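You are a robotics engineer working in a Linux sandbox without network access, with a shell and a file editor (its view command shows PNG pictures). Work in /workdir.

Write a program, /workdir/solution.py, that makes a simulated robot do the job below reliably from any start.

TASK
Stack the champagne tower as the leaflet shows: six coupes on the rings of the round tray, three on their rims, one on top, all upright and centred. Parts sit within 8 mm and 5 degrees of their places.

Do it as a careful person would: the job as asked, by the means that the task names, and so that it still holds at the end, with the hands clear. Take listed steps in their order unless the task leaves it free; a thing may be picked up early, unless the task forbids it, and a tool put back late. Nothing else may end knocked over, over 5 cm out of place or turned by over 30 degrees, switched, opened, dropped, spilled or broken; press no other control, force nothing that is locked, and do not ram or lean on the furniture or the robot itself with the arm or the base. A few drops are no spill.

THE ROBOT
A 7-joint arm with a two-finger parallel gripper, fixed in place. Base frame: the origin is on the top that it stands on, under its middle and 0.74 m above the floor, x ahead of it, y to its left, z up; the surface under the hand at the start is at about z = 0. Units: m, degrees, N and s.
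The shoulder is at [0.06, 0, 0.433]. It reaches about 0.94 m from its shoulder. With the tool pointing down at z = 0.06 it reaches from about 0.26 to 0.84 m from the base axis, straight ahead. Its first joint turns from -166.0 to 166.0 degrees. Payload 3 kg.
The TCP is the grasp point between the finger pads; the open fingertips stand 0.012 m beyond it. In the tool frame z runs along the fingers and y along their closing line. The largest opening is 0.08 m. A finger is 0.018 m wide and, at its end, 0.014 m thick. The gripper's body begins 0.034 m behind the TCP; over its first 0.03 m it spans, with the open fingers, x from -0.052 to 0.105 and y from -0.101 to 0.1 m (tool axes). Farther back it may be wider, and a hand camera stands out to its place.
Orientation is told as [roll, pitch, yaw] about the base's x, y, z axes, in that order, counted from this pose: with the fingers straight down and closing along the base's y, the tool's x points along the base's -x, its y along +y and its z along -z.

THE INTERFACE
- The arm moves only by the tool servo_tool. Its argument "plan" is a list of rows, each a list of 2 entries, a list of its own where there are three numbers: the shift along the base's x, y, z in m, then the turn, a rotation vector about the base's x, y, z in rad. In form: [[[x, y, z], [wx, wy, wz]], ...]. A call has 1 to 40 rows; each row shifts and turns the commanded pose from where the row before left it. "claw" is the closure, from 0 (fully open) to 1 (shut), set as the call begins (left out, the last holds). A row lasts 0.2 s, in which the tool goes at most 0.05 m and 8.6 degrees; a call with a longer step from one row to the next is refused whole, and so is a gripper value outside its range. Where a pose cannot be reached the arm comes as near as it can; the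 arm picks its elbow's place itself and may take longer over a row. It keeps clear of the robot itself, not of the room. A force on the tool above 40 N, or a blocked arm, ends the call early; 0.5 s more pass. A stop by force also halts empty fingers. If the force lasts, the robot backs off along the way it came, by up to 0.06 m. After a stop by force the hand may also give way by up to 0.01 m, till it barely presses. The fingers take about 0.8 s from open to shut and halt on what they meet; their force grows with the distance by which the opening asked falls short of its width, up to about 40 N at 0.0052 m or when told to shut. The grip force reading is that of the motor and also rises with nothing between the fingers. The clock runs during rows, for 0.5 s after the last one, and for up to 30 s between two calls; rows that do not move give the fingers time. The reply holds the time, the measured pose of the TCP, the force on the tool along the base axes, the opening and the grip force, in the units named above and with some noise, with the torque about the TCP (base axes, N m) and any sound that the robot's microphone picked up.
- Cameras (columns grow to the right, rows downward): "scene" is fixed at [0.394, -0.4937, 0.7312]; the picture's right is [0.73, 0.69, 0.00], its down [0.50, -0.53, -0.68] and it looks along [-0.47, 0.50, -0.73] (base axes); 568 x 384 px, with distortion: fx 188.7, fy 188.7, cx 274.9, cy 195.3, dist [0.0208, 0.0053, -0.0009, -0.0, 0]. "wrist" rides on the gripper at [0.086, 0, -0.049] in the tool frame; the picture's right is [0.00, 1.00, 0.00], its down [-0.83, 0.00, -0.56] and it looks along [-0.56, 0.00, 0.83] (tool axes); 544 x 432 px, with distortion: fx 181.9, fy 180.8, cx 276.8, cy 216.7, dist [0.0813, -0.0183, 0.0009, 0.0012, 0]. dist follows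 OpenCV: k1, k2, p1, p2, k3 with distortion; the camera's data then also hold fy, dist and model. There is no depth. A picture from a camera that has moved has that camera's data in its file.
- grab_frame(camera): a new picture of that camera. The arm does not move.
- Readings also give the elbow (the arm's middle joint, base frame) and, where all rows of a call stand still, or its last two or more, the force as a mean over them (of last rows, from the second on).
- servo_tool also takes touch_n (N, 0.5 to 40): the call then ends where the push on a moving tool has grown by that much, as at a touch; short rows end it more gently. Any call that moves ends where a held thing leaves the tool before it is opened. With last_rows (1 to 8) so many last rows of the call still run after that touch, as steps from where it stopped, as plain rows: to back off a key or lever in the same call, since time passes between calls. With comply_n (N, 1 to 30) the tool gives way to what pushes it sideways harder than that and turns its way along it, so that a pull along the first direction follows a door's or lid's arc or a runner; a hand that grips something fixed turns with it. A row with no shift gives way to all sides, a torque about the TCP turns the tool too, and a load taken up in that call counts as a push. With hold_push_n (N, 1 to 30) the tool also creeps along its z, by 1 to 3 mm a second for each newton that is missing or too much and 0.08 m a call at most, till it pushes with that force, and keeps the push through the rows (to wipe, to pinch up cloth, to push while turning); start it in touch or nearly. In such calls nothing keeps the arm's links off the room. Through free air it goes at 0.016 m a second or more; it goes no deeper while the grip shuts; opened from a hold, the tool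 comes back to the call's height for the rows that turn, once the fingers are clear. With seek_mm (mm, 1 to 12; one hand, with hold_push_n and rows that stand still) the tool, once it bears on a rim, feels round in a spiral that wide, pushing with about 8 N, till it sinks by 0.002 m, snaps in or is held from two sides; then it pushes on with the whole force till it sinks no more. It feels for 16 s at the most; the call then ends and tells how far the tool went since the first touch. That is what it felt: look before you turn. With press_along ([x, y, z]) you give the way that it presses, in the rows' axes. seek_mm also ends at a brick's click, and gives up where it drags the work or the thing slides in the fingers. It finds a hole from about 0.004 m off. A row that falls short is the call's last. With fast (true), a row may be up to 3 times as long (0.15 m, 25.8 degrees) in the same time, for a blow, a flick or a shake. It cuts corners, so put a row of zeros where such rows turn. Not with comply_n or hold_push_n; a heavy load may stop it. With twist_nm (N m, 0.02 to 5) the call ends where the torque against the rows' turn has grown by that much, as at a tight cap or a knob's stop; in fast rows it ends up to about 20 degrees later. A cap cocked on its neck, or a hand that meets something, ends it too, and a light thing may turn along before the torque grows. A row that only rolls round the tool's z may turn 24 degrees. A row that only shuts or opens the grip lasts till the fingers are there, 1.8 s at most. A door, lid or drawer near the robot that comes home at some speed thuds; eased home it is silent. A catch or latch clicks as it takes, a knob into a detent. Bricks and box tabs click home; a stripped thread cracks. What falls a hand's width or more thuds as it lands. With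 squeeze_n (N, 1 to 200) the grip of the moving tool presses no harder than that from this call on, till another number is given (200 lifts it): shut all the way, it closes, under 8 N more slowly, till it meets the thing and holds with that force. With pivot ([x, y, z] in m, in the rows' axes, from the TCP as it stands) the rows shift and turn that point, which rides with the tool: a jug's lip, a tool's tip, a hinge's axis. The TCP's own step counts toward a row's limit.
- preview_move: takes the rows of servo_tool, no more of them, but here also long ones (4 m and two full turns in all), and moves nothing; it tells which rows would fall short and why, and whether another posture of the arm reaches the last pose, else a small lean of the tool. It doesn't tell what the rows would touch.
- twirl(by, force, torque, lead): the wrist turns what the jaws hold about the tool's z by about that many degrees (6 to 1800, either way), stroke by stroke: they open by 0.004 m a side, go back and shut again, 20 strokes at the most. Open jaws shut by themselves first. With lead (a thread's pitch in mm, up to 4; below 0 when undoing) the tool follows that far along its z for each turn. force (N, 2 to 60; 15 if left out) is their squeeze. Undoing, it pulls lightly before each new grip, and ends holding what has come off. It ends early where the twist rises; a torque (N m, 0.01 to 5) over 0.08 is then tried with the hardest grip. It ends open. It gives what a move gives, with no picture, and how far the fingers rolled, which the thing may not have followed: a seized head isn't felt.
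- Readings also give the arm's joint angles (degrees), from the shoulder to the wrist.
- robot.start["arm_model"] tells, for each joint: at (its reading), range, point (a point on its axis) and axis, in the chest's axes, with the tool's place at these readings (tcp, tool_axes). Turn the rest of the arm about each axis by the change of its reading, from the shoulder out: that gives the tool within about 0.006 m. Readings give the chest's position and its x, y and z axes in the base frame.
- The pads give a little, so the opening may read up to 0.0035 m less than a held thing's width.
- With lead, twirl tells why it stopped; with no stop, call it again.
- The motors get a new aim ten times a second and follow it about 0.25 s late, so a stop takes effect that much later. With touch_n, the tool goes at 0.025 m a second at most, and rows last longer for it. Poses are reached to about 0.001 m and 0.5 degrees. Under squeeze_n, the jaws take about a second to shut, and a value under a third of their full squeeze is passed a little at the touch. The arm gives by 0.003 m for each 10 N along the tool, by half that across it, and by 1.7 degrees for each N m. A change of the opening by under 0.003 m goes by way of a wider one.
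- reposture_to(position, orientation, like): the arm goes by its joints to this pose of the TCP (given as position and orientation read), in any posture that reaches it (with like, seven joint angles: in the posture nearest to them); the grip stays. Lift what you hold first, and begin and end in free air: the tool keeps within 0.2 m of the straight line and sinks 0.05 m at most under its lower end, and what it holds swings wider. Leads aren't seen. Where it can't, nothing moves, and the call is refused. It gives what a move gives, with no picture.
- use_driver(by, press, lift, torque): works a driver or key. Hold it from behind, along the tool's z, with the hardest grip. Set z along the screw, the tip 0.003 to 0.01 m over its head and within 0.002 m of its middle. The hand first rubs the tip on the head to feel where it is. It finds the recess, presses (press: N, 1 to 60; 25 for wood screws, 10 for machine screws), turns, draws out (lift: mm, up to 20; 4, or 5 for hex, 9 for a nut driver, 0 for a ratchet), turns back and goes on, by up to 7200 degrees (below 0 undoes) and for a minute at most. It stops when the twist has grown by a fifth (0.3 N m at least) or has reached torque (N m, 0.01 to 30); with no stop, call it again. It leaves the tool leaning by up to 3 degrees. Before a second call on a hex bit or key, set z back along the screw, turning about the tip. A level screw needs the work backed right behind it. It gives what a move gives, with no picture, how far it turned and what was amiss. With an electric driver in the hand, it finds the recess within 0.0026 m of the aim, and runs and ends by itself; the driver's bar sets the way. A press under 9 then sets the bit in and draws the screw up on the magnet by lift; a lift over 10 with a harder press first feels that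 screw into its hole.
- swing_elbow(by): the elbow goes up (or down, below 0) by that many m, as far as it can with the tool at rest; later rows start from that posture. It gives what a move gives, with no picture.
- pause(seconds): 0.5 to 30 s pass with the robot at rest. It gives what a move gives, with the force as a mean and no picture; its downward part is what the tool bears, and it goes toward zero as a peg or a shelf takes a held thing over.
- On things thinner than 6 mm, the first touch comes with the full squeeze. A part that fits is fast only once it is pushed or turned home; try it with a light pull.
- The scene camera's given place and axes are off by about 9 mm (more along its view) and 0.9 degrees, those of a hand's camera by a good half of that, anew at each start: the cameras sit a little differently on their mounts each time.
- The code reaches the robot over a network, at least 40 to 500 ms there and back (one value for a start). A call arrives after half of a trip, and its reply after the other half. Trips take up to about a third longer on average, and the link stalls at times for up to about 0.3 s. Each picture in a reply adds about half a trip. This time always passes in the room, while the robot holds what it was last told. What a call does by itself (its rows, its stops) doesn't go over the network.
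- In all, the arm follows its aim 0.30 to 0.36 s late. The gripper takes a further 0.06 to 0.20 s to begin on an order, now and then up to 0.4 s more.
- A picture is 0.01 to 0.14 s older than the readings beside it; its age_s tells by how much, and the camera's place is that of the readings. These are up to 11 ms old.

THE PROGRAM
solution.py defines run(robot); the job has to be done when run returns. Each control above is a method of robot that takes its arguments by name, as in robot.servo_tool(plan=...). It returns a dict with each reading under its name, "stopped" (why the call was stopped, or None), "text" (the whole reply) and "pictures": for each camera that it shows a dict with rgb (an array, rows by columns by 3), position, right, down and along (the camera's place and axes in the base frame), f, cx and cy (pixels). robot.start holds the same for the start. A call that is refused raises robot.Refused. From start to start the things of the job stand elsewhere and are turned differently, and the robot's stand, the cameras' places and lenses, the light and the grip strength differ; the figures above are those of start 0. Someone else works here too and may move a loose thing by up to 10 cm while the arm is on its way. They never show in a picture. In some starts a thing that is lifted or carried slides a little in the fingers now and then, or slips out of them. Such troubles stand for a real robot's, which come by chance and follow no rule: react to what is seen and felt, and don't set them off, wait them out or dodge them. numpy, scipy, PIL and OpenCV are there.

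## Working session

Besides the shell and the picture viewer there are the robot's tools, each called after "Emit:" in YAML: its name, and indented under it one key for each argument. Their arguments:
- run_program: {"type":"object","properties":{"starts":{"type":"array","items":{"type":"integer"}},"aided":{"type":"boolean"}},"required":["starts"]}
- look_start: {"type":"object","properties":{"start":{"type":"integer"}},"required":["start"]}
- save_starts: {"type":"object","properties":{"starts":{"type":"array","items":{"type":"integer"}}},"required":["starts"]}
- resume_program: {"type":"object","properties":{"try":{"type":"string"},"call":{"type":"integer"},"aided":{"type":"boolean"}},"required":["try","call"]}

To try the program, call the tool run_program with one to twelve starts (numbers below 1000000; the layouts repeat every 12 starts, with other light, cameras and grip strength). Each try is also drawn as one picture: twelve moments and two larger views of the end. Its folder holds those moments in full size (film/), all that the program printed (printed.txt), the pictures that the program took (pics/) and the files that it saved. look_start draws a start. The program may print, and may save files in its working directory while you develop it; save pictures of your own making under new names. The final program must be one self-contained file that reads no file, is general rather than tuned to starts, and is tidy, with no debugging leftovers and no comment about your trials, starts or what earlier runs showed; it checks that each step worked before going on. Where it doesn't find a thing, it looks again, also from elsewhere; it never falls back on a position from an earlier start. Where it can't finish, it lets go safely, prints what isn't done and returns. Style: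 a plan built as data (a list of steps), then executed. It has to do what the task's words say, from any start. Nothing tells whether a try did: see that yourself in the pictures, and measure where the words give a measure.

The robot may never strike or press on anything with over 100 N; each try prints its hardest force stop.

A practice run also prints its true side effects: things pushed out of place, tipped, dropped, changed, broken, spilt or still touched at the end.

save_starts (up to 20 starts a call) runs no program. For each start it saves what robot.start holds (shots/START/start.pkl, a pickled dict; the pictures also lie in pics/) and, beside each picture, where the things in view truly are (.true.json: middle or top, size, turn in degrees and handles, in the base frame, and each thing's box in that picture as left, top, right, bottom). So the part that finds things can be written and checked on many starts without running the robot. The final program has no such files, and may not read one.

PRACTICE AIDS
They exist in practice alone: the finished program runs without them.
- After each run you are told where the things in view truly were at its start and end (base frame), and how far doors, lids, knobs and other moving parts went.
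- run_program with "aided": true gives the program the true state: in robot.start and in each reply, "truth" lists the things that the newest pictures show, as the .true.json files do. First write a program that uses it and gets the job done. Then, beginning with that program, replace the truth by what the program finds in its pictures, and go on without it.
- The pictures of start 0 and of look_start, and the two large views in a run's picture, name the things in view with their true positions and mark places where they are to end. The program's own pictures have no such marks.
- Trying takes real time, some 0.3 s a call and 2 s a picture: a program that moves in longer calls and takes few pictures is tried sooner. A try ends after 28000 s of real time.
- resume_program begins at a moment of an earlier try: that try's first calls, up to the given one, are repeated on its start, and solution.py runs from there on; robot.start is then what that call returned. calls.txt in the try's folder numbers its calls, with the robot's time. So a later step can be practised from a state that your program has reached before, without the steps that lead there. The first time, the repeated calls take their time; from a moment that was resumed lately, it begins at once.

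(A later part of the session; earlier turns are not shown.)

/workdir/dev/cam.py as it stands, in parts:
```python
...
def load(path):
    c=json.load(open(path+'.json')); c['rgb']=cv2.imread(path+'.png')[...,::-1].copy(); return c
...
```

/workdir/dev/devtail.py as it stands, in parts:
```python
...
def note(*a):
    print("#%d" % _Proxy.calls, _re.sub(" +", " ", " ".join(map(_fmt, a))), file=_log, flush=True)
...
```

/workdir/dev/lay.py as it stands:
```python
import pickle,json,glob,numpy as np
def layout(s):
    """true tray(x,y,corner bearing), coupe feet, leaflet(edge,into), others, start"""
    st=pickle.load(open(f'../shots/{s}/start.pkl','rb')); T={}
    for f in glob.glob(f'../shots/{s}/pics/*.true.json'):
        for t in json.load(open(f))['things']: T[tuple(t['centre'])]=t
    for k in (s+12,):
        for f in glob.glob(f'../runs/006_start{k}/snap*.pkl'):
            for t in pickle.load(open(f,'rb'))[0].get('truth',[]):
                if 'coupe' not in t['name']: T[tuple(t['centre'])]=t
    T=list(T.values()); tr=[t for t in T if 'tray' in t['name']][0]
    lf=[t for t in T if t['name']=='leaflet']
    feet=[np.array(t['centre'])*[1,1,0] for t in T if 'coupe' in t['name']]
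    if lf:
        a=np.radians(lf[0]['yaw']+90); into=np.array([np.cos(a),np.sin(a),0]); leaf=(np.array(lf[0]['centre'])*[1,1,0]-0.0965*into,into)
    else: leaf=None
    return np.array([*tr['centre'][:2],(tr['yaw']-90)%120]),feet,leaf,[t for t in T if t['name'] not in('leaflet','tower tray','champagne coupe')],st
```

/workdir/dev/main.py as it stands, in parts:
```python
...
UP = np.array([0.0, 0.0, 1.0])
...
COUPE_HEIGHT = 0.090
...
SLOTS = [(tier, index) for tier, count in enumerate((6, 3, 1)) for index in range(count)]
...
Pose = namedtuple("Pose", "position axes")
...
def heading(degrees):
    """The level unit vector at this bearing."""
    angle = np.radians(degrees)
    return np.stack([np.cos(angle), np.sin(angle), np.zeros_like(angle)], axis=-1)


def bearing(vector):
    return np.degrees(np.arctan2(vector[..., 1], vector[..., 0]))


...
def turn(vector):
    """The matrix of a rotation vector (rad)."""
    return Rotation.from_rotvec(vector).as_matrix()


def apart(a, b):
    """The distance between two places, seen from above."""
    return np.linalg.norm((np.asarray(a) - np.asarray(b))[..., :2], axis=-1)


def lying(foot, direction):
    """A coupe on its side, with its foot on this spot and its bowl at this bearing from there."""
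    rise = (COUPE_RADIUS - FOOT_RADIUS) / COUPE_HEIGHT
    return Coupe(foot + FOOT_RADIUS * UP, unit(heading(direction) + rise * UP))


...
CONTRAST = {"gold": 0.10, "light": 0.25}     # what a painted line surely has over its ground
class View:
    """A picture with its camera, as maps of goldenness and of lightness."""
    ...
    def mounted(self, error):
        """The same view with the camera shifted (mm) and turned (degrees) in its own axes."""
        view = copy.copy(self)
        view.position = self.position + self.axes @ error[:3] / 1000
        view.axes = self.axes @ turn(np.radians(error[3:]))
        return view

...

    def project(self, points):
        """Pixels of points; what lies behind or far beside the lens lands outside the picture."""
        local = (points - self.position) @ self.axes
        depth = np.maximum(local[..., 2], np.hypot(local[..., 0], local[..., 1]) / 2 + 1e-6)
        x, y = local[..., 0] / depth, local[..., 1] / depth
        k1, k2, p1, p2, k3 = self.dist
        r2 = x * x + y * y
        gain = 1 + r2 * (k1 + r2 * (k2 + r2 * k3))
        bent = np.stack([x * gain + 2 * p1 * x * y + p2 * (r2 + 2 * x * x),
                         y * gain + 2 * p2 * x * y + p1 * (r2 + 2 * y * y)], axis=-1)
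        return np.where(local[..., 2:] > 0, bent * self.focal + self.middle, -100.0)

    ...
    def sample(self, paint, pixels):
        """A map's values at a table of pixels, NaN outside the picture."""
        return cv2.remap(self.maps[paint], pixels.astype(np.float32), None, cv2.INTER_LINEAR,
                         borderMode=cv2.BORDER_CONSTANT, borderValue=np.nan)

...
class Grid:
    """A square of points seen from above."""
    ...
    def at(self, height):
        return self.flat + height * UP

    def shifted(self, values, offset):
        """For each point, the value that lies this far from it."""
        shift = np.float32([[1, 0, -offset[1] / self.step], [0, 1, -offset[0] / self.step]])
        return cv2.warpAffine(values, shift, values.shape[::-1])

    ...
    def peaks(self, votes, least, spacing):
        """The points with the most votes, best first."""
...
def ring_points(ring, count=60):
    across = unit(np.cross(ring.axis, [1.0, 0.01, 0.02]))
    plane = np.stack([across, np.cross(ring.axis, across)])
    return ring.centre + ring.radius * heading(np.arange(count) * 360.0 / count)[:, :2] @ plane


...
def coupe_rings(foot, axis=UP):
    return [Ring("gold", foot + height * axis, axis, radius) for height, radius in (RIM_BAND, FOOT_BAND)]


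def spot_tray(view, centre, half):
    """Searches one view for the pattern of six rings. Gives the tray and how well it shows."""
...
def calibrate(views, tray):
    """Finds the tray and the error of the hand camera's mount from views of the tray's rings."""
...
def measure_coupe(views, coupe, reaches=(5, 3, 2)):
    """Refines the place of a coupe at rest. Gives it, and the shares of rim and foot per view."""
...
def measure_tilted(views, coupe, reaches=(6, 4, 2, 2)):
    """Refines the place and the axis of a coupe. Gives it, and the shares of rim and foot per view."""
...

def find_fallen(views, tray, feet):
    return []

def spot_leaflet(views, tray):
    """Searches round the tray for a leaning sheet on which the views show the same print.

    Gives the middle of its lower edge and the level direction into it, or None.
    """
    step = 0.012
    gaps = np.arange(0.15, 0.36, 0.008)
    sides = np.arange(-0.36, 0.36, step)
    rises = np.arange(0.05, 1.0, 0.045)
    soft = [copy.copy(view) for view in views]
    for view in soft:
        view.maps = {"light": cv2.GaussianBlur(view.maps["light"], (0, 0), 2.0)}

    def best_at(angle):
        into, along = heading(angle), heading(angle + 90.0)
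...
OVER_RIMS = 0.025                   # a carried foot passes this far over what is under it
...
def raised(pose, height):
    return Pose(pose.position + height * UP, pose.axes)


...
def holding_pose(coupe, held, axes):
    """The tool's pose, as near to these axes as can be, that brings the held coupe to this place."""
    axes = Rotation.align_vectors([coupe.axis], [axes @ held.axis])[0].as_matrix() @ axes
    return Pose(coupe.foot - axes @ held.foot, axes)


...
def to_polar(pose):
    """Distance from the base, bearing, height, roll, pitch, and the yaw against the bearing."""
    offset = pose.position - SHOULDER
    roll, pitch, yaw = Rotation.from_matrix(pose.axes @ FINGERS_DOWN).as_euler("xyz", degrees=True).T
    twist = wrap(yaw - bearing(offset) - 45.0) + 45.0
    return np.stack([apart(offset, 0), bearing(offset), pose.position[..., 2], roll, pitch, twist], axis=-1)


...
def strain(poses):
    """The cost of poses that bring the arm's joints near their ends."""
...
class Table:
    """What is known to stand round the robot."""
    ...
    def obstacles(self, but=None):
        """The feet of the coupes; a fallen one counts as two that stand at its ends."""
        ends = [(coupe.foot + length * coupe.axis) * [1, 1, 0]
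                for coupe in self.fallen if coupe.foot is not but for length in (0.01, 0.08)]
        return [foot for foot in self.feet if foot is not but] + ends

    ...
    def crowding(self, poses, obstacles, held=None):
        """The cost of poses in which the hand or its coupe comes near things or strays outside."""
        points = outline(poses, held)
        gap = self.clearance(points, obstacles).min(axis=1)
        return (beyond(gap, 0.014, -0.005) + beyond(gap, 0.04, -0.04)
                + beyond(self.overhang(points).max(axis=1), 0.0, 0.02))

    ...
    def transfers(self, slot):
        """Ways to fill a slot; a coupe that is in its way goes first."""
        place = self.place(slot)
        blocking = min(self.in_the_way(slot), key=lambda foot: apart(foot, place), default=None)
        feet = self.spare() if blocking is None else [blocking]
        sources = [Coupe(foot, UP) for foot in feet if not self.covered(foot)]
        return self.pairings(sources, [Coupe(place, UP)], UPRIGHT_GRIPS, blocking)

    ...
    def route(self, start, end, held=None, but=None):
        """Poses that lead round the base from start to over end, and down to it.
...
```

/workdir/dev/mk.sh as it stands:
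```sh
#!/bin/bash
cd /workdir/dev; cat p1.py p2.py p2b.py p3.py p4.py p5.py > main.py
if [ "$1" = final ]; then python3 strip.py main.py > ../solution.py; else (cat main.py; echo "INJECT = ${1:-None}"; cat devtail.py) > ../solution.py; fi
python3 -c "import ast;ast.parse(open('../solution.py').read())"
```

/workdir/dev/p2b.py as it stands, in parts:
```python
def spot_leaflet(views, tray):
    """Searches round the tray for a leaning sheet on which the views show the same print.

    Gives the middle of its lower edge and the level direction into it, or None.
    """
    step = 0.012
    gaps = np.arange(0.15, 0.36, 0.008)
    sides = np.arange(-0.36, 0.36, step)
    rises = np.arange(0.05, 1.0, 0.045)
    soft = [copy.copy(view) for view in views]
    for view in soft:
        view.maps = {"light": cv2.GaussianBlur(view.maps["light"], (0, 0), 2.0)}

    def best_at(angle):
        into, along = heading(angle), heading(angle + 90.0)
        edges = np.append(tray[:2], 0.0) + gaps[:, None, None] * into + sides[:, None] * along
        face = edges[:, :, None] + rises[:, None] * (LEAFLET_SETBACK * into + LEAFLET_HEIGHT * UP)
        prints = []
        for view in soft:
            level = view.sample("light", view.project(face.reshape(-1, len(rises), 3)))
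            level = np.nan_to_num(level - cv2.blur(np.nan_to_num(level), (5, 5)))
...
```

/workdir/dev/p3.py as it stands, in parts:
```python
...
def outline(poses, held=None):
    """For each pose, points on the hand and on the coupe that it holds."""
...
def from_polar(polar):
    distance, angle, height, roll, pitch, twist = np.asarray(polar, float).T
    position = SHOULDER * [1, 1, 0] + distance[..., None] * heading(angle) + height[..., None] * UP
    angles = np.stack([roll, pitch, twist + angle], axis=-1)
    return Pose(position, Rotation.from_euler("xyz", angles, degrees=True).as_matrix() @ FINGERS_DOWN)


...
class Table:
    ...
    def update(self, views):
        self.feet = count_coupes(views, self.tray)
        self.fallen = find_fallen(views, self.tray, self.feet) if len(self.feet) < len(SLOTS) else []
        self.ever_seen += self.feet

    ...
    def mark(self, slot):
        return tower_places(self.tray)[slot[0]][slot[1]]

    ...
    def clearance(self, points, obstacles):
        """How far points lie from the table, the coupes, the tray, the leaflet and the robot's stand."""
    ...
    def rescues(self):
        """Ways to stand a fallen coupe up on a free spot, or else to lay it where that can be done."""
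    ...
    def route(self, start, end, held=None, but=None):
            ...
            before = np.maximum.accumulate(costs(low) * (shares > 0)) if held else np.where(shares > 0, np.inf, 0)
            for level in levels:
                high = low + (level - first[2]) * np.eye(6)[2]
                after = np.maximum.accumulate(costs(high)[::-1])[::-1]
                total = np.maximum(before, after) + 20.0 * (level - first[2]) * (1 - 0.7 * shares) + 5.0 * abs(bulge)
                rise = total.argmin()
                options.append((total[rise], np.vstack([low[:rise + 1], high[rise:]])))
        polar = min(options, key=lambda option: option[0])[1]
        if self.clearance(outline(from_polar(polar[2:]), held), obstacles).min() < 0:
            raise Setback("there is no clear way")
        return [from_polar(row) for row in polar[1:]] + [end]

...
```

Emit:
run_program:
  starts: [1,3,7]
  aided: true

```text
start 1: the program ran to its end; ended at 211 s after 111 calls; force stops 0; side effects: none; picture: runs/014_start1/film.png
truly, at the start (base frame, m): tower tray middle [0.476, -0.311, 0.008], turned -180.0 degrees; champagne coupe middle [0.555, -0.096, 0.045], turned -157.0 degrees; champagne coupe middle [0.686, -0.31, 0.045], turned -174.0 degrees; champagne coupe middle [0.686, -0.416, 0.045], turned -178.0 degrees; champagne coupe middle [0.749, -0.207, 0.045], turned 173.0 degrees; champagne coupe middle [0.819, -0.422, 0.045], turned -167.0 degrees; champagne coupe middle [0.233, -0.161, 0.045], turned 162.0 degrees; champagne coupe middle [0.229, -0.305, 0.045], turned -170.0 degrees; champagne coupe middle [0.234, -0.426, 0.045], turned -177.0 degrees; champagne coupe middle [0.092, -0.261, 0.045], turned 148.0 degrees;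 champagne coupe middle [0.082, -0.391, 0.045], turned -169.0 degrees; leaflet middle [0.46, -0.582, 0.133], turned 180.0 degrees
truly, at the end (base frame, m): tower tray middle [0.476, -0.311, 0.008], turned -180.0 degrees; champagne coupe middle [0.636, -0.158, 0.036], turned -113.0 degrees; champagne coupe middle [0.726, -0.282, 0.036], turned -162.0 degrees; champagne coupe middle [0.686, -0.416, 0.045], turned -178.0 degrees; champagne coupe middle [0.749, -0.207, 0.045], turned 173.0 degrees; champagne coupe middle [0.819, -0.422, 0.045], turned -167.0 degrees; champagne coupe middle [0.233, -0.161, 0.045], turned 162.0 degrees; champagne coupe middle [0.229, -0.305, 0.045], turned -170.0 degrees; champagne coupe middle [0.234, -0.426, 0.045], turned -177.0 degrees; champagne coupe middle [0.092, -0.261, 0.045], turned 148.0 degrees; champagne coupe middle [0.082, -0.391, 0.045], turned -169.0 degrees
Setback: stopped in row 7: the held thing left the tool; the commanded pose is now the me
Setback: injected drop
Setback: injected drop
Setback: enough
Not done: no coupe stands well at these places (tier, number): [(0, 0), (0, 5), (0, 1), (0, 4), (0, 3), (0, 2), (1, 0), (1, 1), (1, 2), (2, 0)]

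start 3: the program ran to its end; ended at 249 s after 122 calls; force stops 0; side effects: none; picture: runs/014_start3/film.png
truly, at the start (base frame, m): tower tray middle [0.547, 0.103, 0.008], turned -137.0 degrees; champagne coupe middle [0.628, 0.324, 0.045], turned -125.0 degrees; champagne coupe middle [0.711, 0.258, 0.045], turned -135.0 degrees; champagne coupe middle [0.78, 0.193, 0.045], turned -137.0 degrees; champagne coupe middle [0.709, 0.426, 0.045], turned -102.0 degrees; champagne coupe middle [0.835, 0.33, 0.045], turned -113.0 degrees; champagne coupe middle [0.257, 0.048, 0.045], turned -106.0 degrees; champagne coupe middle [0.387, -0.049, 0.045], turned -145.0 degrees; champagne coupe middle [0.461, -0.117, 0.045], turned -135.0 degrees; champagne coupe middle [0.255, -0.116, 0.045], turned -127.0 degrees; champagne coupe middle [0.379, -0.234, 0.045], turned -123.0 degrees; leaflet middle [0.737, -0.086, 0.133], turned -135.0 degrees; gin miniature middle [0.247, -0.339, 0.051], turned -135.0 degrees; gold-rimmed flute middle [0.184, -0.262, 0.072], turned -135.0 degrees; champagne piccolo middle [0.184, -0.403, 0.095], turned -135.0 degrees; gold-rimmed flute middle [0.113, -0.332, 0.072], turned -135.0 degrees
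truly, at the end (base frame, m): tower tray middle [0.547, 0.103, 0.008], turned -137.0 degrees; champagne coupe middle [0.569, 0.315, 0.045], turned -112.0 degrees; champagne coupe middle [0.711, 0.258, 0.045], turned -135.0 degrees; champagne coupe middle [0.78, 0.193, 0.045], turned -137.0 degrees; champagne coupe middle [0.709, 0.426, 0.045], turned -102.0 degrees; champagne coupe middle [0.835, 0.33, 0.045], turned -113.0 degrees; champagne coupe middle [0.257, 0.048, 0.045], turned -106.0 degrees; champagne coupe middle [0.3, -0.039, 0.036], turned -110.0 degrees; champagne coupe middle [0.463, -0.118, 0.045], turned -134.0 degrees; champagne coupe middle [0.255, -0.116, 0.045], turned -127.0 degrees; champagne coupe middle [0.379, -0.234, 0.045], turned -123.0 degrees
Setback: injected drop
Setback: injected drop
Setback: injected drop
Setback: enough
Not done: no coupe stands well at these places (tier, number): [(0, 3), (0, 1), (0, 2), (0, 5), (0, 4), (0, 0), (1, 1), (1, 2), (1, 0), (2, 0)]

start 7: the program ran to its end; ended at 56 s after 28 calls; force stops 0; side effects: tower leaflet is still touched; picture: runs/014_start7/film.png
truly, at the start (base frame, m): tower tray middle [0.288, -0.043, 0.008], turned -94.0 degrees; champagne coupe middle [0.223, 0.185, 0.045], turned -86.0 degrees; champagne coupe middle [0.324, 0.192, 0.045], turned -86.0 degrees; champagne coupe middle [0.421, 0.189, 0.045], turned -92.0 degrees; champagne coupe middle [0.252, 0.334, 0.045], turned -93.0 degrees; champagne coupe middle [0.423, 0.302, 0.045], turned -110.0 degrees; champagne coupe middle [0.185, -0.269, 0.045], turned -85.0 degrees; champagne coupe middle [0.316, -0.272, 0.045], turned -98.0 degrees; champagne coupe middle [0.423, -0.274, 0.045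], turned -87.0 degrees; champagne coupe middle [0.208, -0.411, 0.045], turned -92.0 degrees; champagne coupe middle [0.429, -0.382, 0.045], turned -105.0 degrees; leaflet middle [0.582, -0.04, 0.133], turned -90.0 degrees
truly, at the end (base frame, m): tower tray middle [0.288, -0.043, 0.008], turned -94.0 degrees; champagne coupe middle [0.223, 0.185, 0.045], turned -86.0 degrees; champagne coupe middle [0.319, 0.193, 0.045], turned -81.0 degrees; champagne coupe middle [0.389, 0.2, 0.051], turned -87.0 degrees; champagne coupe middle [0.252, 0.334, 0.045], turned -93.0 degrees; champagne coupe middle [0.423, 0.302, 0.045], turned -110.0 degrees; champagne coupe middle [0.185, -0.269, 0.045], turned -85.0 degrees; champagne coupe middle [0.316, -0.272, 0.045], turned -98.0 degrees; champagne coupe middle [0.423, -0.274, 0.045], turned -87.0 degrees; champagne coupe middle [0.208, -0.411, 0.045], turned -92.0 degrees; champagne coupe middle [0.429, -0.382, 0.045], turned -105.0 degrees; leaflet middle [0.605, -0.042, 0.133], turned -90.0 degrees
Setback: stopped in row 8: the arm was blocked (hand on something outside); the commanded
Setback: there is no clear way
Setback: there is no clear way
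Setback: there is no clear way
Setback: there is no clear way
Setback: there is no clear way
Setback: there is no clear way
Setback: there is no clear way
Not done: no coupe stands well at these places (tier, number): [(0, 1), (0, 5), (0, 3), (0, 4), (0, 0), (0, 2), (1, 1), (1, 0), (1, 2), (2, 0)]
```

```bash
cd /workdir; cut -c1-330 runs/014_start7/log.txt | head -30; grep -v "PIC\|swing" runs/014_start1/log.txt | cut -c1-250 | sed -n 4,16p
```

```text
#1  PIC scene t 0 (0.479 -0.0761 0.2955) (0 0 0) 0.0801 q (22 -9 -33 150 -8 37 -4)
#1 search [ 0.3 -0. 57. ] 0.7178
#3  TEXT swing_elbow out of reach, approached as far as the arm can: row 1 (0.3547 -0.0594 0.3816) 0.0801 (5.1 -45 -17.2 164.6 -13.8 60 11.2)
#4  PIC wrist t 4.4 (0.3547 -0.0594 0.3816) (0.2 0.2 -11.4) 0.0801 q (5 -45 -17 164 -13 60 11)
#6  PIC wrist t 6.4 (0.345 0.0927 0.3808) (-0.4 17.7 -31.9) 0.0801 q (15 -33 -4 157 10 70 39)
#8  PIC wrist t 8.4 (0.3585 -0.0621 0.378) (-0.4 23.9 -11.6) 0.0801 q (8 -25 -18 148 -6 79 6)
#10  TEXT swing_elbow out of reach, approached as far as the arm can: row 1 (0.2835 -0.1983 0.379) 0.0801 (-20.5 -34.7 -13.4 157 -19.9 72.3 -30.7)
#11  PIC wrist t 11.8 (0.2835 -0.1983 0.379) (-0.1 17.9 8.7) 0.0801 q (-20 -34 -13 157 -19 72 -30)
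#13  PIC wrist t 15.2 (0.3559 -0.0582 0.3802) (0 12 78.9) 0.0801 q (5 -42 -10 164 -21 61 -70)
#13 tray [ 0.3 -0. 56.4] [-1.5 3.5 -5.7 -0.1 -0. -0.3] [0.9639 0.9861 1. 1. 0.9972] 0.6972
#13 leaflet ([ 0.486 -0.0397 0. ] [0.9998 0.0175 0. ])
#13 count (0.85 0.78 0.84 0.66 0.64 0.74 0.58 0.58 0.62 0.63)
#13 survey 10 ((0 1) (0 5) (0 3) (0 4) (0 0) (0 2) (1 1) (1 0) (1 2) (2 0)) ()
#14 CHOOSE (0 10.31 [0.4216 0.1904 0. ] [ 0.1898 -0.037 0.005 ] 1.638 [ 0.4 24.3 0.1 11.7 31.5 -43.4] [ 0.2 -28.5 0.1 11.7 31.5 46.8]) 480
#16  PIC wrist t 27.3 (0.4038 0.1499 0.1319) (11.6 31.2 -18.9) 0.0225 q (6 21 8 144 37 41 3)
#16  TRUE (0.421 0.189 0.045) 0 (0 0.09)
#16 sight ([0.4221 0.1904 0. ] [0. 0. 1.]) [ 0.0005 -0.0001 0. ] [[0.8 0.5833]]
#21 pinch [ 0.0002 -0.0004 0.0002] 0.0051 41 (0.7 -1 -0.1)
#23  PIC wrist t 37.2 (0.406 0.1548 0.1187) (12.1 31.2 -18.6) 0.0051 q (5 23 9 142 38 39 2)
#23  TRUE (0.42 0.19 0.075) 1 (0.029 0.121)
#23 hold [0.4209 0.1908 0.0765] tilt 1.202 slid [-0.4994 -0.6011] moved 2.342 [[0.8833 0.6167]] 0.0051
#24  TEXT servo_tool the wrist leant on something, up to 11 N | stops so far: 1 | stopped in row 8: the arm was blocked (hand on something outside); the commanded pose is now the measured one (0.4068 0.1551 0.1379) 0.0051 (-0.1 34.6 7.6 126.1 32.8 74 7.7)
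#24 SETBACK stopped in row 8: the arm was blocked (hand on something outside); the commanded pose is now the measured one (0.4068 0.1551 0.1379) 0.0051
#24 SETBACK there is no clear way (0.4068 0.1551 0.1379) 0.0051
#24 SETBACK there is no clear way (0.4068 0.1551 0.1379) 0.0051
#24 SETBACK there is no clear way (0.4068 0.1551 0.1379) 0.0051
#24 SETBACK there is no clear way (0.4068 0.1551 0.1379) 0.0051
#24 SETBACK there is no clear way (0.4068 0.1551 0.1379) 0.0051
#24 SETBACK there is no clear way (0.4068 0.1551 0.1379) 0.0051
#24 SETBACK there is no clear way (0.4068 0.1551 0.1379) 0.0051
#11 count (0.96 0.92 0.89 0.95 0.91 0.91 0.91 0.84 0.61 0.47)
#11 survey 10 ((0 0) (0 5) (0 1) (0 4) (0 3) (0 2) (1 0) (1 1) (1 2) (2 0)) ()
#12 CHOOSE (0 0.6889 [ 0.5552 -0.0954 0. ] [ 0.4764 -0.2125 0.005 ] 0 [ 0.5 -15.2 0.1 10. 0. 0.2] [ 0.5 -31.7 0.1 10. 0. 1.7]) 480
#14  TRUE (0.555 -0.096 0.045) 0 (0 0.09)
#14 sight ([ 0.5553 -0.0955 0. ] [0. 0. 1.]) [ 0.0001 -0.0002 0. ] [[0.9833 0.7333]]
#18 pinch [ 0.0003 -0.0004 0.0006] 0.0048 34.9 (-0.5 -1 -0.3)
#20  TRUE (0.555 -0.096 0.075) 0 (0.029 0.12)
#20 hold [ 0.5555 -0.0957 0.0759] tilt 0.167 slid [-0.5835 -0.2041] moved 1.345 [[0.8833 0.95 ]] 0.0048
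#21  TEXT servo_tool stopped in row 7: the held thing left the tool; the commanded pose is now the measured one (0.5452 -0.1335 0.1358) 0 (-39.3 33.3 18.3 121.5 14.6 46.5 -17.5)
#21 SETBACK stopped in row 7: the held thing left the tool; the commanded pose is now the measured one (0.5452 -0.1335 0.1358) 0
#25  NEW champagne coupe (0.542 -0.144 0.045) 0
#31 tray again [ 0.5 -0.3 90. ] [ 0.0001 -0.0001 0.0069] [1. 1. 1. 1.]
#31 count (0.96 0.97 0.92 0.97 0.92 0.94 0.89 0.84 0.9 0.92)
```

View /workdir/runs/014_start7/film.png

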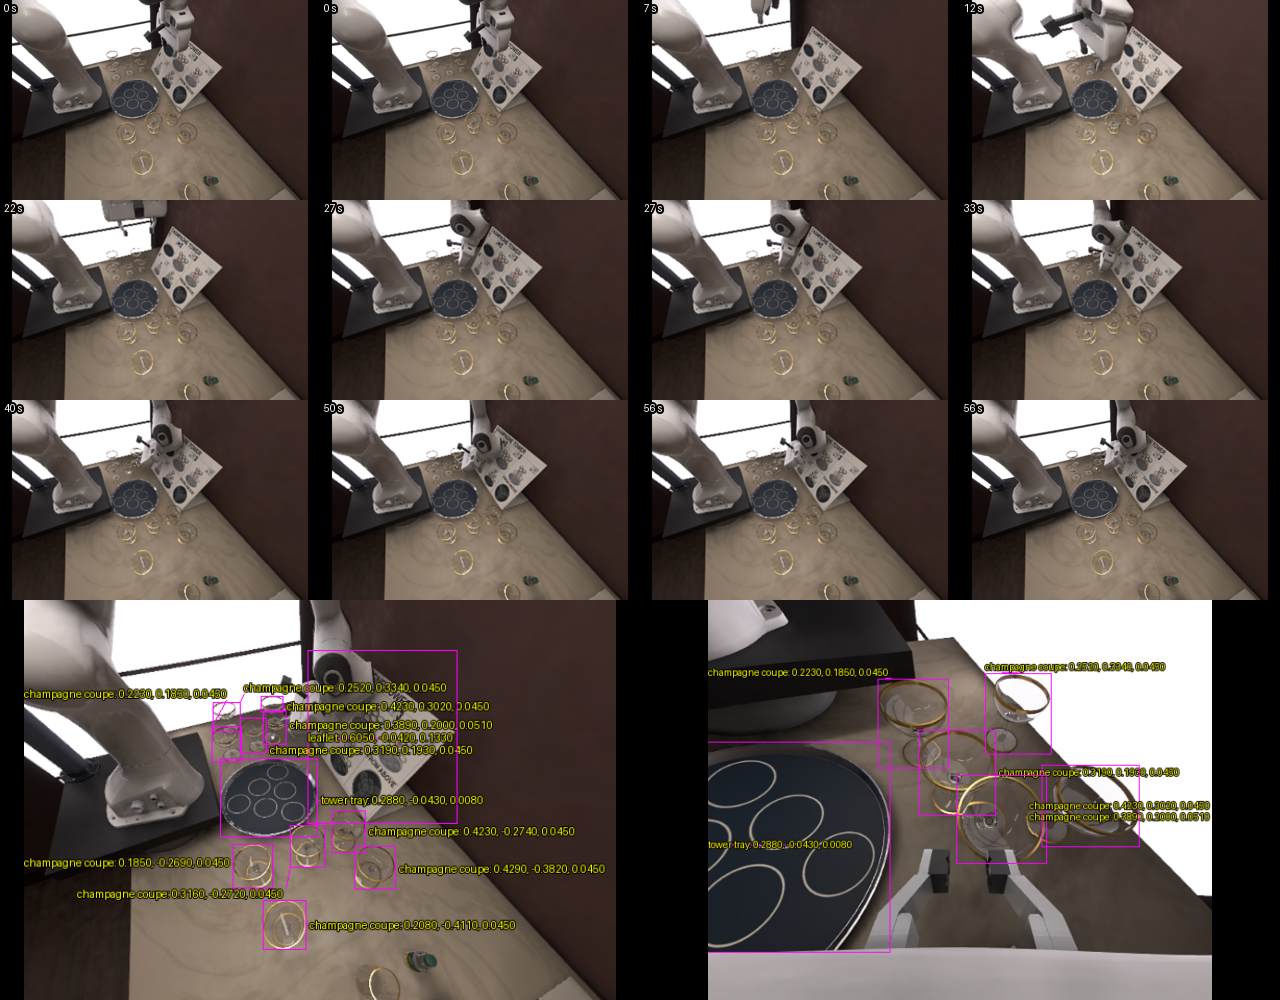

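```bash
cd /workdir; ls runs/014_start7; sed -n 22,30p runs/014_start7/calls.txt | cut -c1-600; cd dev; cat > t11.py <<'E'
import main
from main import *
from lay import layout
main.note=lambda *a:0
np.set_printoptions(precision=3,suppress=True,linewidth=170)
tray,feet,leaf,oth,st=layout(7)
T=Table(); T.tray,T.leaflet=np.array([.288,-.043,56.4]),(np.array([.486,-.0397,0]),np.array([.9998,.0175,0])); T.feet=feet; T.ever_seen=list(feet)
O=sorted(T.transfers((0,1)),key=lambda o:o[0])
for c,t in O[:6]:
    a=holding_pose(t.source,t.grip.held,t.pick_axes);b=holding_pose(t.target,t.grip.held,t.put_axes)
    print(round(c,2),t.source.foot,to_polar(a),to_polar(b))
c,t=[o for o in O if apart(o[1].source.foot,[.42,.19,0])<.01][0]
a=holding_pose(t.source,t.grip.held,t.pick_axes);b=holding_pose(t.target,t.grip.held,t.put_axes)
r=T.route(raised(a,.03),raised(b,OVER_RIMS),t.grip.held,t.source.foot)
P=Pose(np.array([p.position for p in r]),np.array([p.axes for p in r]))
print(np.c_[to_polar(P),T.crowding(P,T.obstacles(t.source.foot),t.grip.held),strain(P)][::2])
E
python3 t11.py
```

```text
calls.txt
film
film.png
log.txt
pics
printed.txt
solution.py
22 37.2 s servo_tool
23 37.3 s grab_frame
24 39.7 s servo_tool
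25 49.6 s servo_tool
26 52.1 s servo_tool
27 54.3 s servo_tool
28 56.2 s servo_tool
10.32 [0.421 0.189 0.   ] [  0.377  24.093   0.088  11.746  31.458 -43.274] [  0.157 -28.443   0.093  11.746  31.458  46.761]
10.35 [ 0.423 -0.274  0.   ] [  0.421 -34.604   0.088 -11.746  31.458  53.786] [  0.156  -2.975   0.093 -11.746  31.458 -45.344]
10.39 [ 0.423 -0.274  0.   ] [  0.421 -34.604   0.088 -11.746  31.458  53.786] [  0.16   -4.213   0.093 -11.746  31.458 -51.606]
10.4 [ 0.185 -0.269  0.   ] [  0.267 -60.058   0.088 -11.746  31.458  41.739] [  0.156  -2.975   0.093 -11.746  31.458 -45.344]
10.43 [0.324 0.192 0.   ] [  0.293  32.4     0.088  11.746  31.458 -51.581] [  0.157 -28.443   0.093  11.746  31.458  46.761]
10.45 [ 0.185 -0.269  0.   ] [  0.267 -60.058   0.088 -11.746  31.458  41.739] [  0.16   -4.213   0.093 -11.746  31.458 -51.606]
[[  0.368  21.904   0.118  11.746  31.458 -39.523   0.296   0.048]
 [  0.35   17.526   0.118  11.746  31.458 -32.02    0.267   0.032]
 [  0.331  13.148   0.118  11.746  31.458 -24.517   0.423   0.019]
 [  0.313   8.77    0.118  11.746  31.458 -17.014   0.423   0.009]
 [  0.295   4.392   0.118  11.746  31.458  -9.511   0.423   0.003]
 [  0.276   0.014   0.118  11.746  31.458  -2.008   0.422   0.   ]
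 [  0.258  -4.364   0.118  11.746  31.458   5.495   0.422   0.001]
 [  0.239  -8.742   0.118  11.746  31.458  12.998   0.422   0.005]
 [  0.221 -13.12    0.118  11.746  31.458  20.501   0.422   0.013]
 [  0.203 -17.498   0.118  11.746  31.458  28.004   0.422   0.024]
 [  0.184 -21.876   0.118  11.746  31.458  35.507   0.422   0.071]
 [  0.166 -26.254   0.118  11.746  31.458  43.01    0.423   1.353]
 [  0.157 -28.443   0.208  11.746  31.458  46.761   0.262   7.634]]
```

```bash
cd /workdir; grep -n "tray \|count\|SETBACK\|NEW\|survey" runs/014_start1/log.txt | cut -c1-170 | tail -22; ls runs/014_start1/pics | tail -4; ls runs/014_start3/pics | tail -3;  grep " tray \[" runs/014_start3/log.txt runs/013_start29/log.txt| cut -c1-170; ls runs/013_start29/pics | tail -2; python3 - <<'E'
import cv2,glob,numpy as np
P=sorted(glob.glob('/workdir/runs/014_start1/pics/*wrist.png'))[-4:]
I=[cv2.imread(p) for p in P]
cv2.imwrite('/workdir/dev/a.png',np.vstack([np.hstack(I[:2]),np.hstack(I[2:])]))
E
```

```text
10:#11 count (0.96 0.92 0.89 0.95 0.91 0.91 0.91 0.84 0.61 0.47)
11:#11 survey 10 ((0 0) (0 5) (0 1) (0 4) (0 3) (0 2) (1 0) (1 1) (1 2) (2 0)) ()
21:#21 SETBACK stopped in row 7: the held thing left the tool; the commanded pose is now the measured one (0.5452 -0.1335 0.1358) 0
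23:#25  NEW champagne coupe (0.542 -0.144 0.045) 0
27:#31 tray again [ 0.5 -0.3 90. ] [ 0.0001 -0.0001 0.0069] [1. 1. 1. 1.]
28:#31 count (0.96 0.97 0.92 0.97 0.92 0.94 0.89 0.84 0.9 0.92)
29:#31 survey 10 ((0 0) (0 5) (0 1) (0 4) (0 3) (0 2) (1 0) (1 1) (1 2) (2 0)) ()
39:#44 SETBACK injected drop (0.5292 -0.1791 0.176) 0.0399
41:#48  NEW champagne coupe (0.636 -0.158 0.036) 84
45:#54 tray again [ 0.5 -0.3 90. ] [ 0.0002 -0.0001 0.0239] [1. 1. 1. 1.]
46:#54 count (0.96 0.95 0.91 0.96 0.96 0.92 0.9 0.94 0.86)
52:#63 count (0.96 0.97 0.93 0.97 0.95 0.93 0.9 0.97 0.85)
57:#71 count (0.98 0.96 0.94 0.94 0.97 0.98 0.98 0.92 0.85)
58:#71 survey 9 ((0 0) (0 5) (0 1) (0 4) (0 3) (0 2) (1 0) (1 1) (1 2) (2 0)) ()
68:#84 SETBACK injected drop (0.6628 -0.2791 0.1766) 0.0401
71:#89  NEW champagne coupe (0.726 -0.282 0.036) 84
75:#95 tray again [ 0.5 -0.3 90. ] [0.0003 0. 0.0181] [1. 1. 1. 1.]
76:#95 count (0.96 0.98 0.89 0.93 0.87 0.89 0.92 0.85)
81:#103 count (0.98 0.97 0.91 0.94 0.9 0.93 0.97 0.86)
86:#111 count (0.98 0.99 0.92 0.95 0.99 0.93 0.92 0.89)
87:#111 survey 8 ((0 0) (0 5) (0 1) (0 4) (0 3) (0 2) (1 0) (1 1) (1 2) (2 0)) ()
88:#111 SETBACK enough (0.6708 -0.2208 0.3794) 0.0226
136_wrist.json
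136_wrist.png
138_wrist.json
138_wrist.png
149_wrist.png
151_wrist.json
151_wrist.png
runs/014_start3/log.txt:#13 tray [ 0.5 0.1 13.4] [ 0.9 -1. -14.4 0.3 0.1 0.4] [1. 1. 1. 1. 1.] 0.5857
runs/013_start29/log.txt:#16 tray [ 0.5 -0.3 91. ] [-0.9475 0.3348 1.0569 -0.0654 0.7389 0.0152] [1. 1. 1. 1. 1.] 0.7036
380_wrist.json
380_wrist.png
```

View /workdir/dev/a.png

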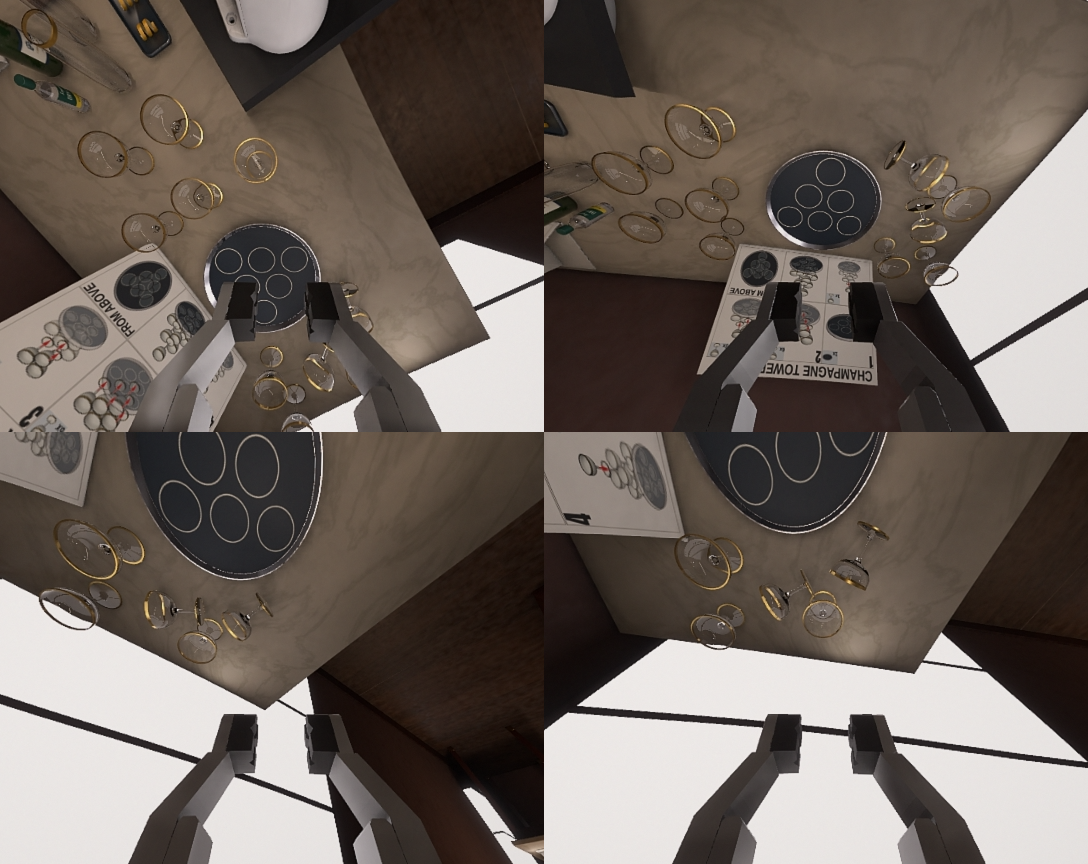

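```bash
cd /workdir/dev; python3 - <<'E'
s=open('p2.py').read()
i=s.index('def find_fallen')
s=s[:i]+'''def find_fallen(views, tray, feet):
    """The coupes that lie on their sides, away from those that stand."""
    grid = Grid(tray, 0.65, 0.004)
    lines = [view.filtered(lambda level: np.clip(cv2.dilate(level - cv2.medianBlur(level, 5), np.ones((3, 3)))
                                                 / CONTRAST["gold"], 0, 1)) for view in views]
    model = np.vstack([ring_points(ring, 16) for ring in coupe_rings(*lying(np.zeros(3), 0.0))])
    levels = {height: np.nan_to_num([view.sample("gold", view.project(grid.at(height))) for view in lines])
              for height in np.unique(model[:, 2].round(3))}
    angles = np.arange(0.0, 360.0, 10.0)
    votes = []
    for angle in angles:
        points = model @ turn(np.radians(angle) * UP).T
        each = [np.mean([grid.shifted(levels[point[2].round(3)][index], point) for point in points], axis=0)
                for index in range(len(views))]
        votes.append(np.sort(each, axis=0)[-3:].mean(axis=0))
    return grid, angles, np.array(votes)
'''
s=s.replace('''    def project(self, points):''','''    def filtered(self, function):
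        view = copy.copy(self)
        view.maps = {paint: function(level) for paint, level in self.maps.items()}
        return view

    def project(self, points):''')
open('p2.py','w').write(s)
E
./mk.sh
cat > t12.py <<'E'
import sys,glob,json,time,pickle,os,re
import main
from main import *
from cam import load
main.note=lambda *a:0
np.set_printoptions(precision=3,suppress=True,linewidth=170)
def pics(run,cam='wrist'): return sorted(f[:-4] for f in glob.glob(f'../runs/{run}/pics/*_{cam}.png'))
def setup(run):
    P=pics(run)[1:]; fn=f'cache_{run}.pkl'
    if not os.path.exists(fn):
        V=[View(load(p)) for p in P[:5]]
        tray,sc=spot_tray(V[2],V[2].position,0.3); tray,m,sh=calibrate(V,tray); pickle.dump((tray,m),open(fn,'wb'))
    tray,m=pickle.load(open(fn,'rb'))
    return tray,[View(load(p)).mounted(m) for p in P]
if __name__=='__main__':
  for run,sl in (('014_start1',slice(-12,-8)),('014_start1',slice(-8,None)),('014_start3',slice(-12,-8)),('013_start29',slice(-12,-8)),('013_start29',slice(-8,None))):
    tray,V=setup(run); V=V[sl]; t=time.time()
    g,A,vt=find_fallen(V,tray,[]); print(run,round(time.time()-t,1))
    best=vt.max(0)
    for p in g.peaks(best,0.1,0.05)[:5]:
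        ix=np.argwhere(apart(g.flat,p)<1e-5)[0]; a=A[vt[:,ix[0],ix[1]].argmax()]
        c,sh=measure_coupe(V,lying(p,a)); c2,sh2=measure_tilted(V,c,(3,2))
        print('  ',round(best[tuple(ix)],2),c.foot+.045*c.axis,round(bearing(c.axis)),np.sort(sh@[.65,.35])[::-1][:4],'|',c2.foot+.045*c2.axis,round(np.degrees(np.arccos(c2.axis[2]))),np.sort(sh2@[.65,.35])[::-1][:4])
E
python3 t12.py
```

```text
014_start1 2.6
   0.74 [ 0.729 -0.282  0.036] -56 [0.597 0.588 0.529 0.468] | [ 0.728 -0.282  0.037] 81 [0.732 0.619 0.551 0.493]
   0.68 [ 0.637 -0.157  0.036] -16 [0.843 0.797 0.683 0.657] | [ 0.637 -0.157  0.037] 83 [0.843 0.826 0.744 0.723]
   0.66 [ 0.781 -0.361  0.036] -59 [0.403 0.362 0.263 0.254] | [ 0.781 -0.361  0.035] 85 [0.416 0.381 0.331 0.268]
   0.65 [ 0.696 -0.423  0.036] -35 [0.741 0.406 0.269 0.25 ] | [ 0.695 -0.423  0.038] 84 [0.769 0.372 0.239 0.237]
   0.6 [ 0.237 -0.354  0.036] -91 [0.438 0.366 0.228 0.2  ] | [ 0.238 -0.353  0.037] 85 [0.396 0.383 0.288 0.243]
014_start1 4.7
   0.8 [ 0.728 -0.282  0.036] -55 [0.698 0.672 0.652 0.611] | [ 0.728 -0.282  0.037] 81 [0.781 0.748 0.678 0.574]
   0.72 [ 0.697 -0.421  0.036] -33 [0.578 0.561 0.466 0.393] | [ 0.694 -0.42   0.04 ] 82 [0.772 0.771 0.438 0.382]
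   0.71 [ 0.636 -0.157  0.036] -16 [0.825 0.76  0.689 0.662] | [ 0.637 -0.157  0.036] 82 [0.821 0.761 0.76  0.743]
   0.69 [ 0.23  -0.435  0.036] -109 [0.43  0.362 0.301 0.267] | [ 0.231 -0.432  0.04 ] 78 [0.693 0.537 0.326 0.322]
   0.66 [ 0.732 -0.287  0.036] 119 [0.479 0.438 0.36  0.295] | [ 0.729 -0.285  0.04 ] 87 [0.542 0.418 0.412 0.337]
014_start3 3.0
   0.7 [ 0.299 -0.038  0.036] 163 [0.713 0.683 0.605 0.514] | [ 0.298 -0.038  0.034] 83 [0.757 0.687 0.584 0.568]
   0.62 [0.768 0.266 0.036] -80 [0.526 0.456 0.449 0.188] | [0.766 0.266 0.041] 84 [0.509 0.494 0.418 0.318]
   0.61 [0.816 0.264 0.036] -102 [0.468 0.442 0.268 0.225] | [0.818 0.264 0.036] 83 [0.45  0.399 0.311 0.279]
   0.61 [0.791 0.195 0.036] 1 [0.583 0.332 0.212 0.144] | [0.795 0.196 0.033] 87 [0.775 0.265 0.218 0.178]
   0.61 [0.727 0.255 0.036] 3 [0.341 0.334 0.302 0.298] | [0.728 0.257 0.031] 83 [0.398 0.337 0.333 0.29 ]
013_start29 2.4
   0.62 [-0.01  -0.29   0.036] 120 [0.682 0.678 0.492 0.   ] | [-0.01  -0.29   0.036] 83 [0.668 0.647 0.508 0.   ]
   0.6 [ 0.477 -0.334  0.036] 13 [0.412 0.302 0.211 0.201] | [ 0.479 -0.334  0.03 ] 84 [0.423 0.257 0.245 0.235]
   0.55 [ 0.45  -0.295  0.036] -151 [0.311 0.287 0.226 0.06 ] | [ 0.451 -0.294  0.032] 86 [0.344 0.307 0.293 0.11 ]
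   0.54 [ 0.436 -0.292  0.036] 10 [0.428 0.325 0.28  0.186] | [ 0.435 -0.292  0.042] 86 [0.521 0.32  0.257 0.247]
   0.52 [ 0.51  -0.308  0.036] 92 [0.319 0.244 0.217 0.095] | [ 0.508 -0.307  0.041] 83 [0.351 0.261 0.173 0.112]
013_start29 7.8
   0.72 [-0.013 -0.293  0.036] 121 [0.593 0.522 0.521 0.519] | [-0.013 -0.293  0.038] 84 [0.564 0.538 0.525 0.499]
   0.6 [ 0.487 -0.27   0.036] 120 [0.44  0.358 0.287 0.241] | [ 0.485 -0.271  0.038] 83 [0.418 0.399 0.292 0.234]
   0.57 [ 0.487 -0.287  0.036] -3 [0.394 0.285 0.273 0.227] | [ 0.486 -0.286  0.035] 80 [0.366 0.358 0.289 0.255]
   0.56 [ 0.447 -0.275  0.036] -70 [0.406 0.392 0.301 0.258] | [ 0.446 -0.275  0.036] 82 [0.408 0.395 0.272 0.247]
   0.54 [ 0.452 -0.34   0.036] 150 [0.474 0.278 0.192 0.187] | [ 0.452 -0.339  0.041] 82 [0.469 0.4   0.226 0.213]
```

```bash
cd /workdir/dev; python3 - <<'E'
s=open('p2.py').read()
i=s.index('def find_fallen')
s=s[:i]+'''def find_fallen(views, tray, feet):
    """The coupes that lie on their sides, as many as are missing from those that stand."""
    def lines(level):
        return np.clip(cv2.dilate(level - cv2.medianBlur(level, 5), np.ones((3, 3))) / CONTRAST["gold"], 0, 1)

    grid = Grid(tray, 0.7, 0.004)
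    model = np.vstack([ring_points(ring, 16) for ring in coupe_rings(*lying(np.zeros(3), 0.0))])
    model = (model - COUPE_HEIGHT / 2 * heading(0.0)).round(3)
    levels = [{height: np.nan_to_num(view.sample("gold", view.project(grid.at(height)))) for height in set(model[:, 2])}
              for view in (view.filtered(lines) for view in views)]

    def votes_for(angle):
        points = model @ turn(np.radians(angle) * UP).T
        each = [np.mean([grid.shifted(level[height], point) for point, height in zip(points, model[:, 2])], axis=0)
                for level in levels]
        return np.sort(each, axis=0)[-3:].mean(axis=0)

    angles = np.arange(0.0, 360.0, 10.0)
    free = np.all([apart(grid.flat, foot) > 0.06 for foot in feet] + [np.ones(grid.flat.shape[:2])], axis=0)
    votes = np.array([votes_for(angle) for angle in angles]) * free
    found = []
    for peak in grid.peaks(votes.max(axis=0), 0.4, 0.07)[:6]:
        angle = angles[votes[:, apart(grid.flat, peak) < grid.step / 2].argmax()]
        coupe, shares = measure_tilted(views, lying(peak - COUPE_HEIGHT / 2 * heading(angle), angle))
        found.append((np.sort(shares @ [0.65, 0.35])[-3:].mean(), coupe))
    found.sort(key=lambda item: -item[0])
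    note("fallen", [(q, c.foot + 0.045 * c.axis, bearing(c.axis), c.axis[2]) for q, c in found[:3]])
    return [coupe for quality, coupe in found[:len(SLOTS) - len(feet)] if quality > 0.5]
'''
open('p2.py','w').write(s)
def sub(f,a,b):
    s=open(f).read(); assert s.count(a)==1,(f,a,s.count(a)); open(f,'w').write(s.replace(a,b))
sub('p2b.py','''    soft = [copy.copy(view) for view in views]
    for view in soft:
        view.maps = {"light": cv2.GaussianBlur(view.maps["light"], (0, 0), 2.0)}
''','''    soft = [view.filtered(lambda level: cv2.GaussianBlur(level, (0, 0), 2.0)) for view in views]
''')
sub('p3.py','''        if self.clearance(outline(from_polar(polar[2:]), held), obstacles).min() < 0:
''','''        gaps = self.clearance(outline(from_polar(polar), held), obstacles).min(axis=1)
        if gaps.min() < min(gaps[0], 0.0):
''')
E
./mk.sh
cat > t13.py <<'E'
from t12 import *
from lay import layout
main.note=lambda *a:print(*a) if a[0]=='fallen' and 0 else 0
for run,sl,L in (('014_start1',slice(-12,-8),1),('014_start3',slice(-12,-8),3),('013_start29',slice(-12,-8),5)):
    tray,V=setup(run); V=V[sl]; t=time.time()
    T=Table(); T.tray=tray; _,feet,T.leaflet,_,_=layout(L); T.ever_seen=list(feet); T.update(V)
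    print(run,len(T.feet),[(c.foot+.045*c.axis,round(bearing(c.axis))) for c in T.fallen],round(time.time()-t,1))
    for clear in (0,1):
        if clear: T.feet=[np.array(T.mark(s)) for s in SLOTS[:9]]
        t=time.time(); O=sorted(T.rescues(),key=lambda o:o[0]); print(' ',len(O),round(time.time()-t,1))
        for c,t in O[:1]+[o for o in O if o[1].grip.cost>0][:1]:
            a=holding_pose(t.source,t.grip.held,t.pick_axes);b=holding_pose(t.target,t.grip.held,t.put_axes)
            print('   ',round(c,2),t.grip.cost,t.source.foot,t.target.foot,to_polar(a),to_polar(b))
E
python3 t13.py
```

```text
014_start1 8 [(array([ 0.637, -0.157,  0.037]), -16), (array([ 0.728, -0.282,  0.037]), -55)] 9.2
  0 0.0
  48 1.2
    4.68 3.0 [ 0.594 -0.145  0.031] [ 0.191 -0.368  0.031] [  0.552 -14.988   0.058   7.394  -5.265 -91.302] [  0.383 -71.353   0.056   6.766 -20.385  34.264]
    4.68 3.0 [ 0.594 -0.145  0.031] [ 0.191 -0.368  0.031] [  0.552 -14.988   0.058   7.394  -5.265 -91.302] [  0.383 -71.353   0.056   6.766 -20.385  34.264]
014_start3 9 [(array([ 0.298, -0.038,  0.034]), 163)] 6.9
  0 0.0
  14 1.0
    6.42 3.0 [ 0.341 -0.051  0.028] [0.742 0.236 0.031] [  0.285 -12.795   0.051   8.138 -27.632  82.379] [ 0.724 19.13   0.057  6.359  4.365 33.556]
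    6.42 3.0 [ 0.341 -0.051  0.028] [0.742 0.236 0.031] [  0.285 -12.795   0.051   8.138 -27.632  82.379] [ 0.724 19.13   0.057  6.359  4.365 33.556]
013_start29 8 [(array([-0.01 , -0.29 ,  0.036]), 120)] 6.7
  15 0.9
    9.55 3.0 [ 0.012 -0.329  0.03 ] [ 0.116 -0.289  0.031] [  0.319 -95.057   0.045  13.623  57.321 136.303] [  0.309 -77.101   0.051   8.241  39.605  40.984]
    9.55 3.0 [ 0.012 -0.329  0.03 ] [ 0.116 -0.289  0.031] [  0.319 -95.057   0.045  13.623  57.321 136.303] [  0.309 -77.101   0.051   8.241  39.605  40.984]
  4 1.0
    11.32 3.0 [ 0.012 -0.329  0.03 ] [ 0.685 -0.421  0.031] [  0.319 -95.057   0.045  13.623  57.321 136.303] [  0.743 -34.516   0.054   7.307 -29.745  29.915]
    11.32 3.0 [ 0.012 -0.329  0.03 ] [ 0.685 -0.421  0.031] [  0.319 -95.057   0.045  13.623  57.321 136.303] [  0.743 -34.516   0.054   7.307 -29.745  29.915]
```

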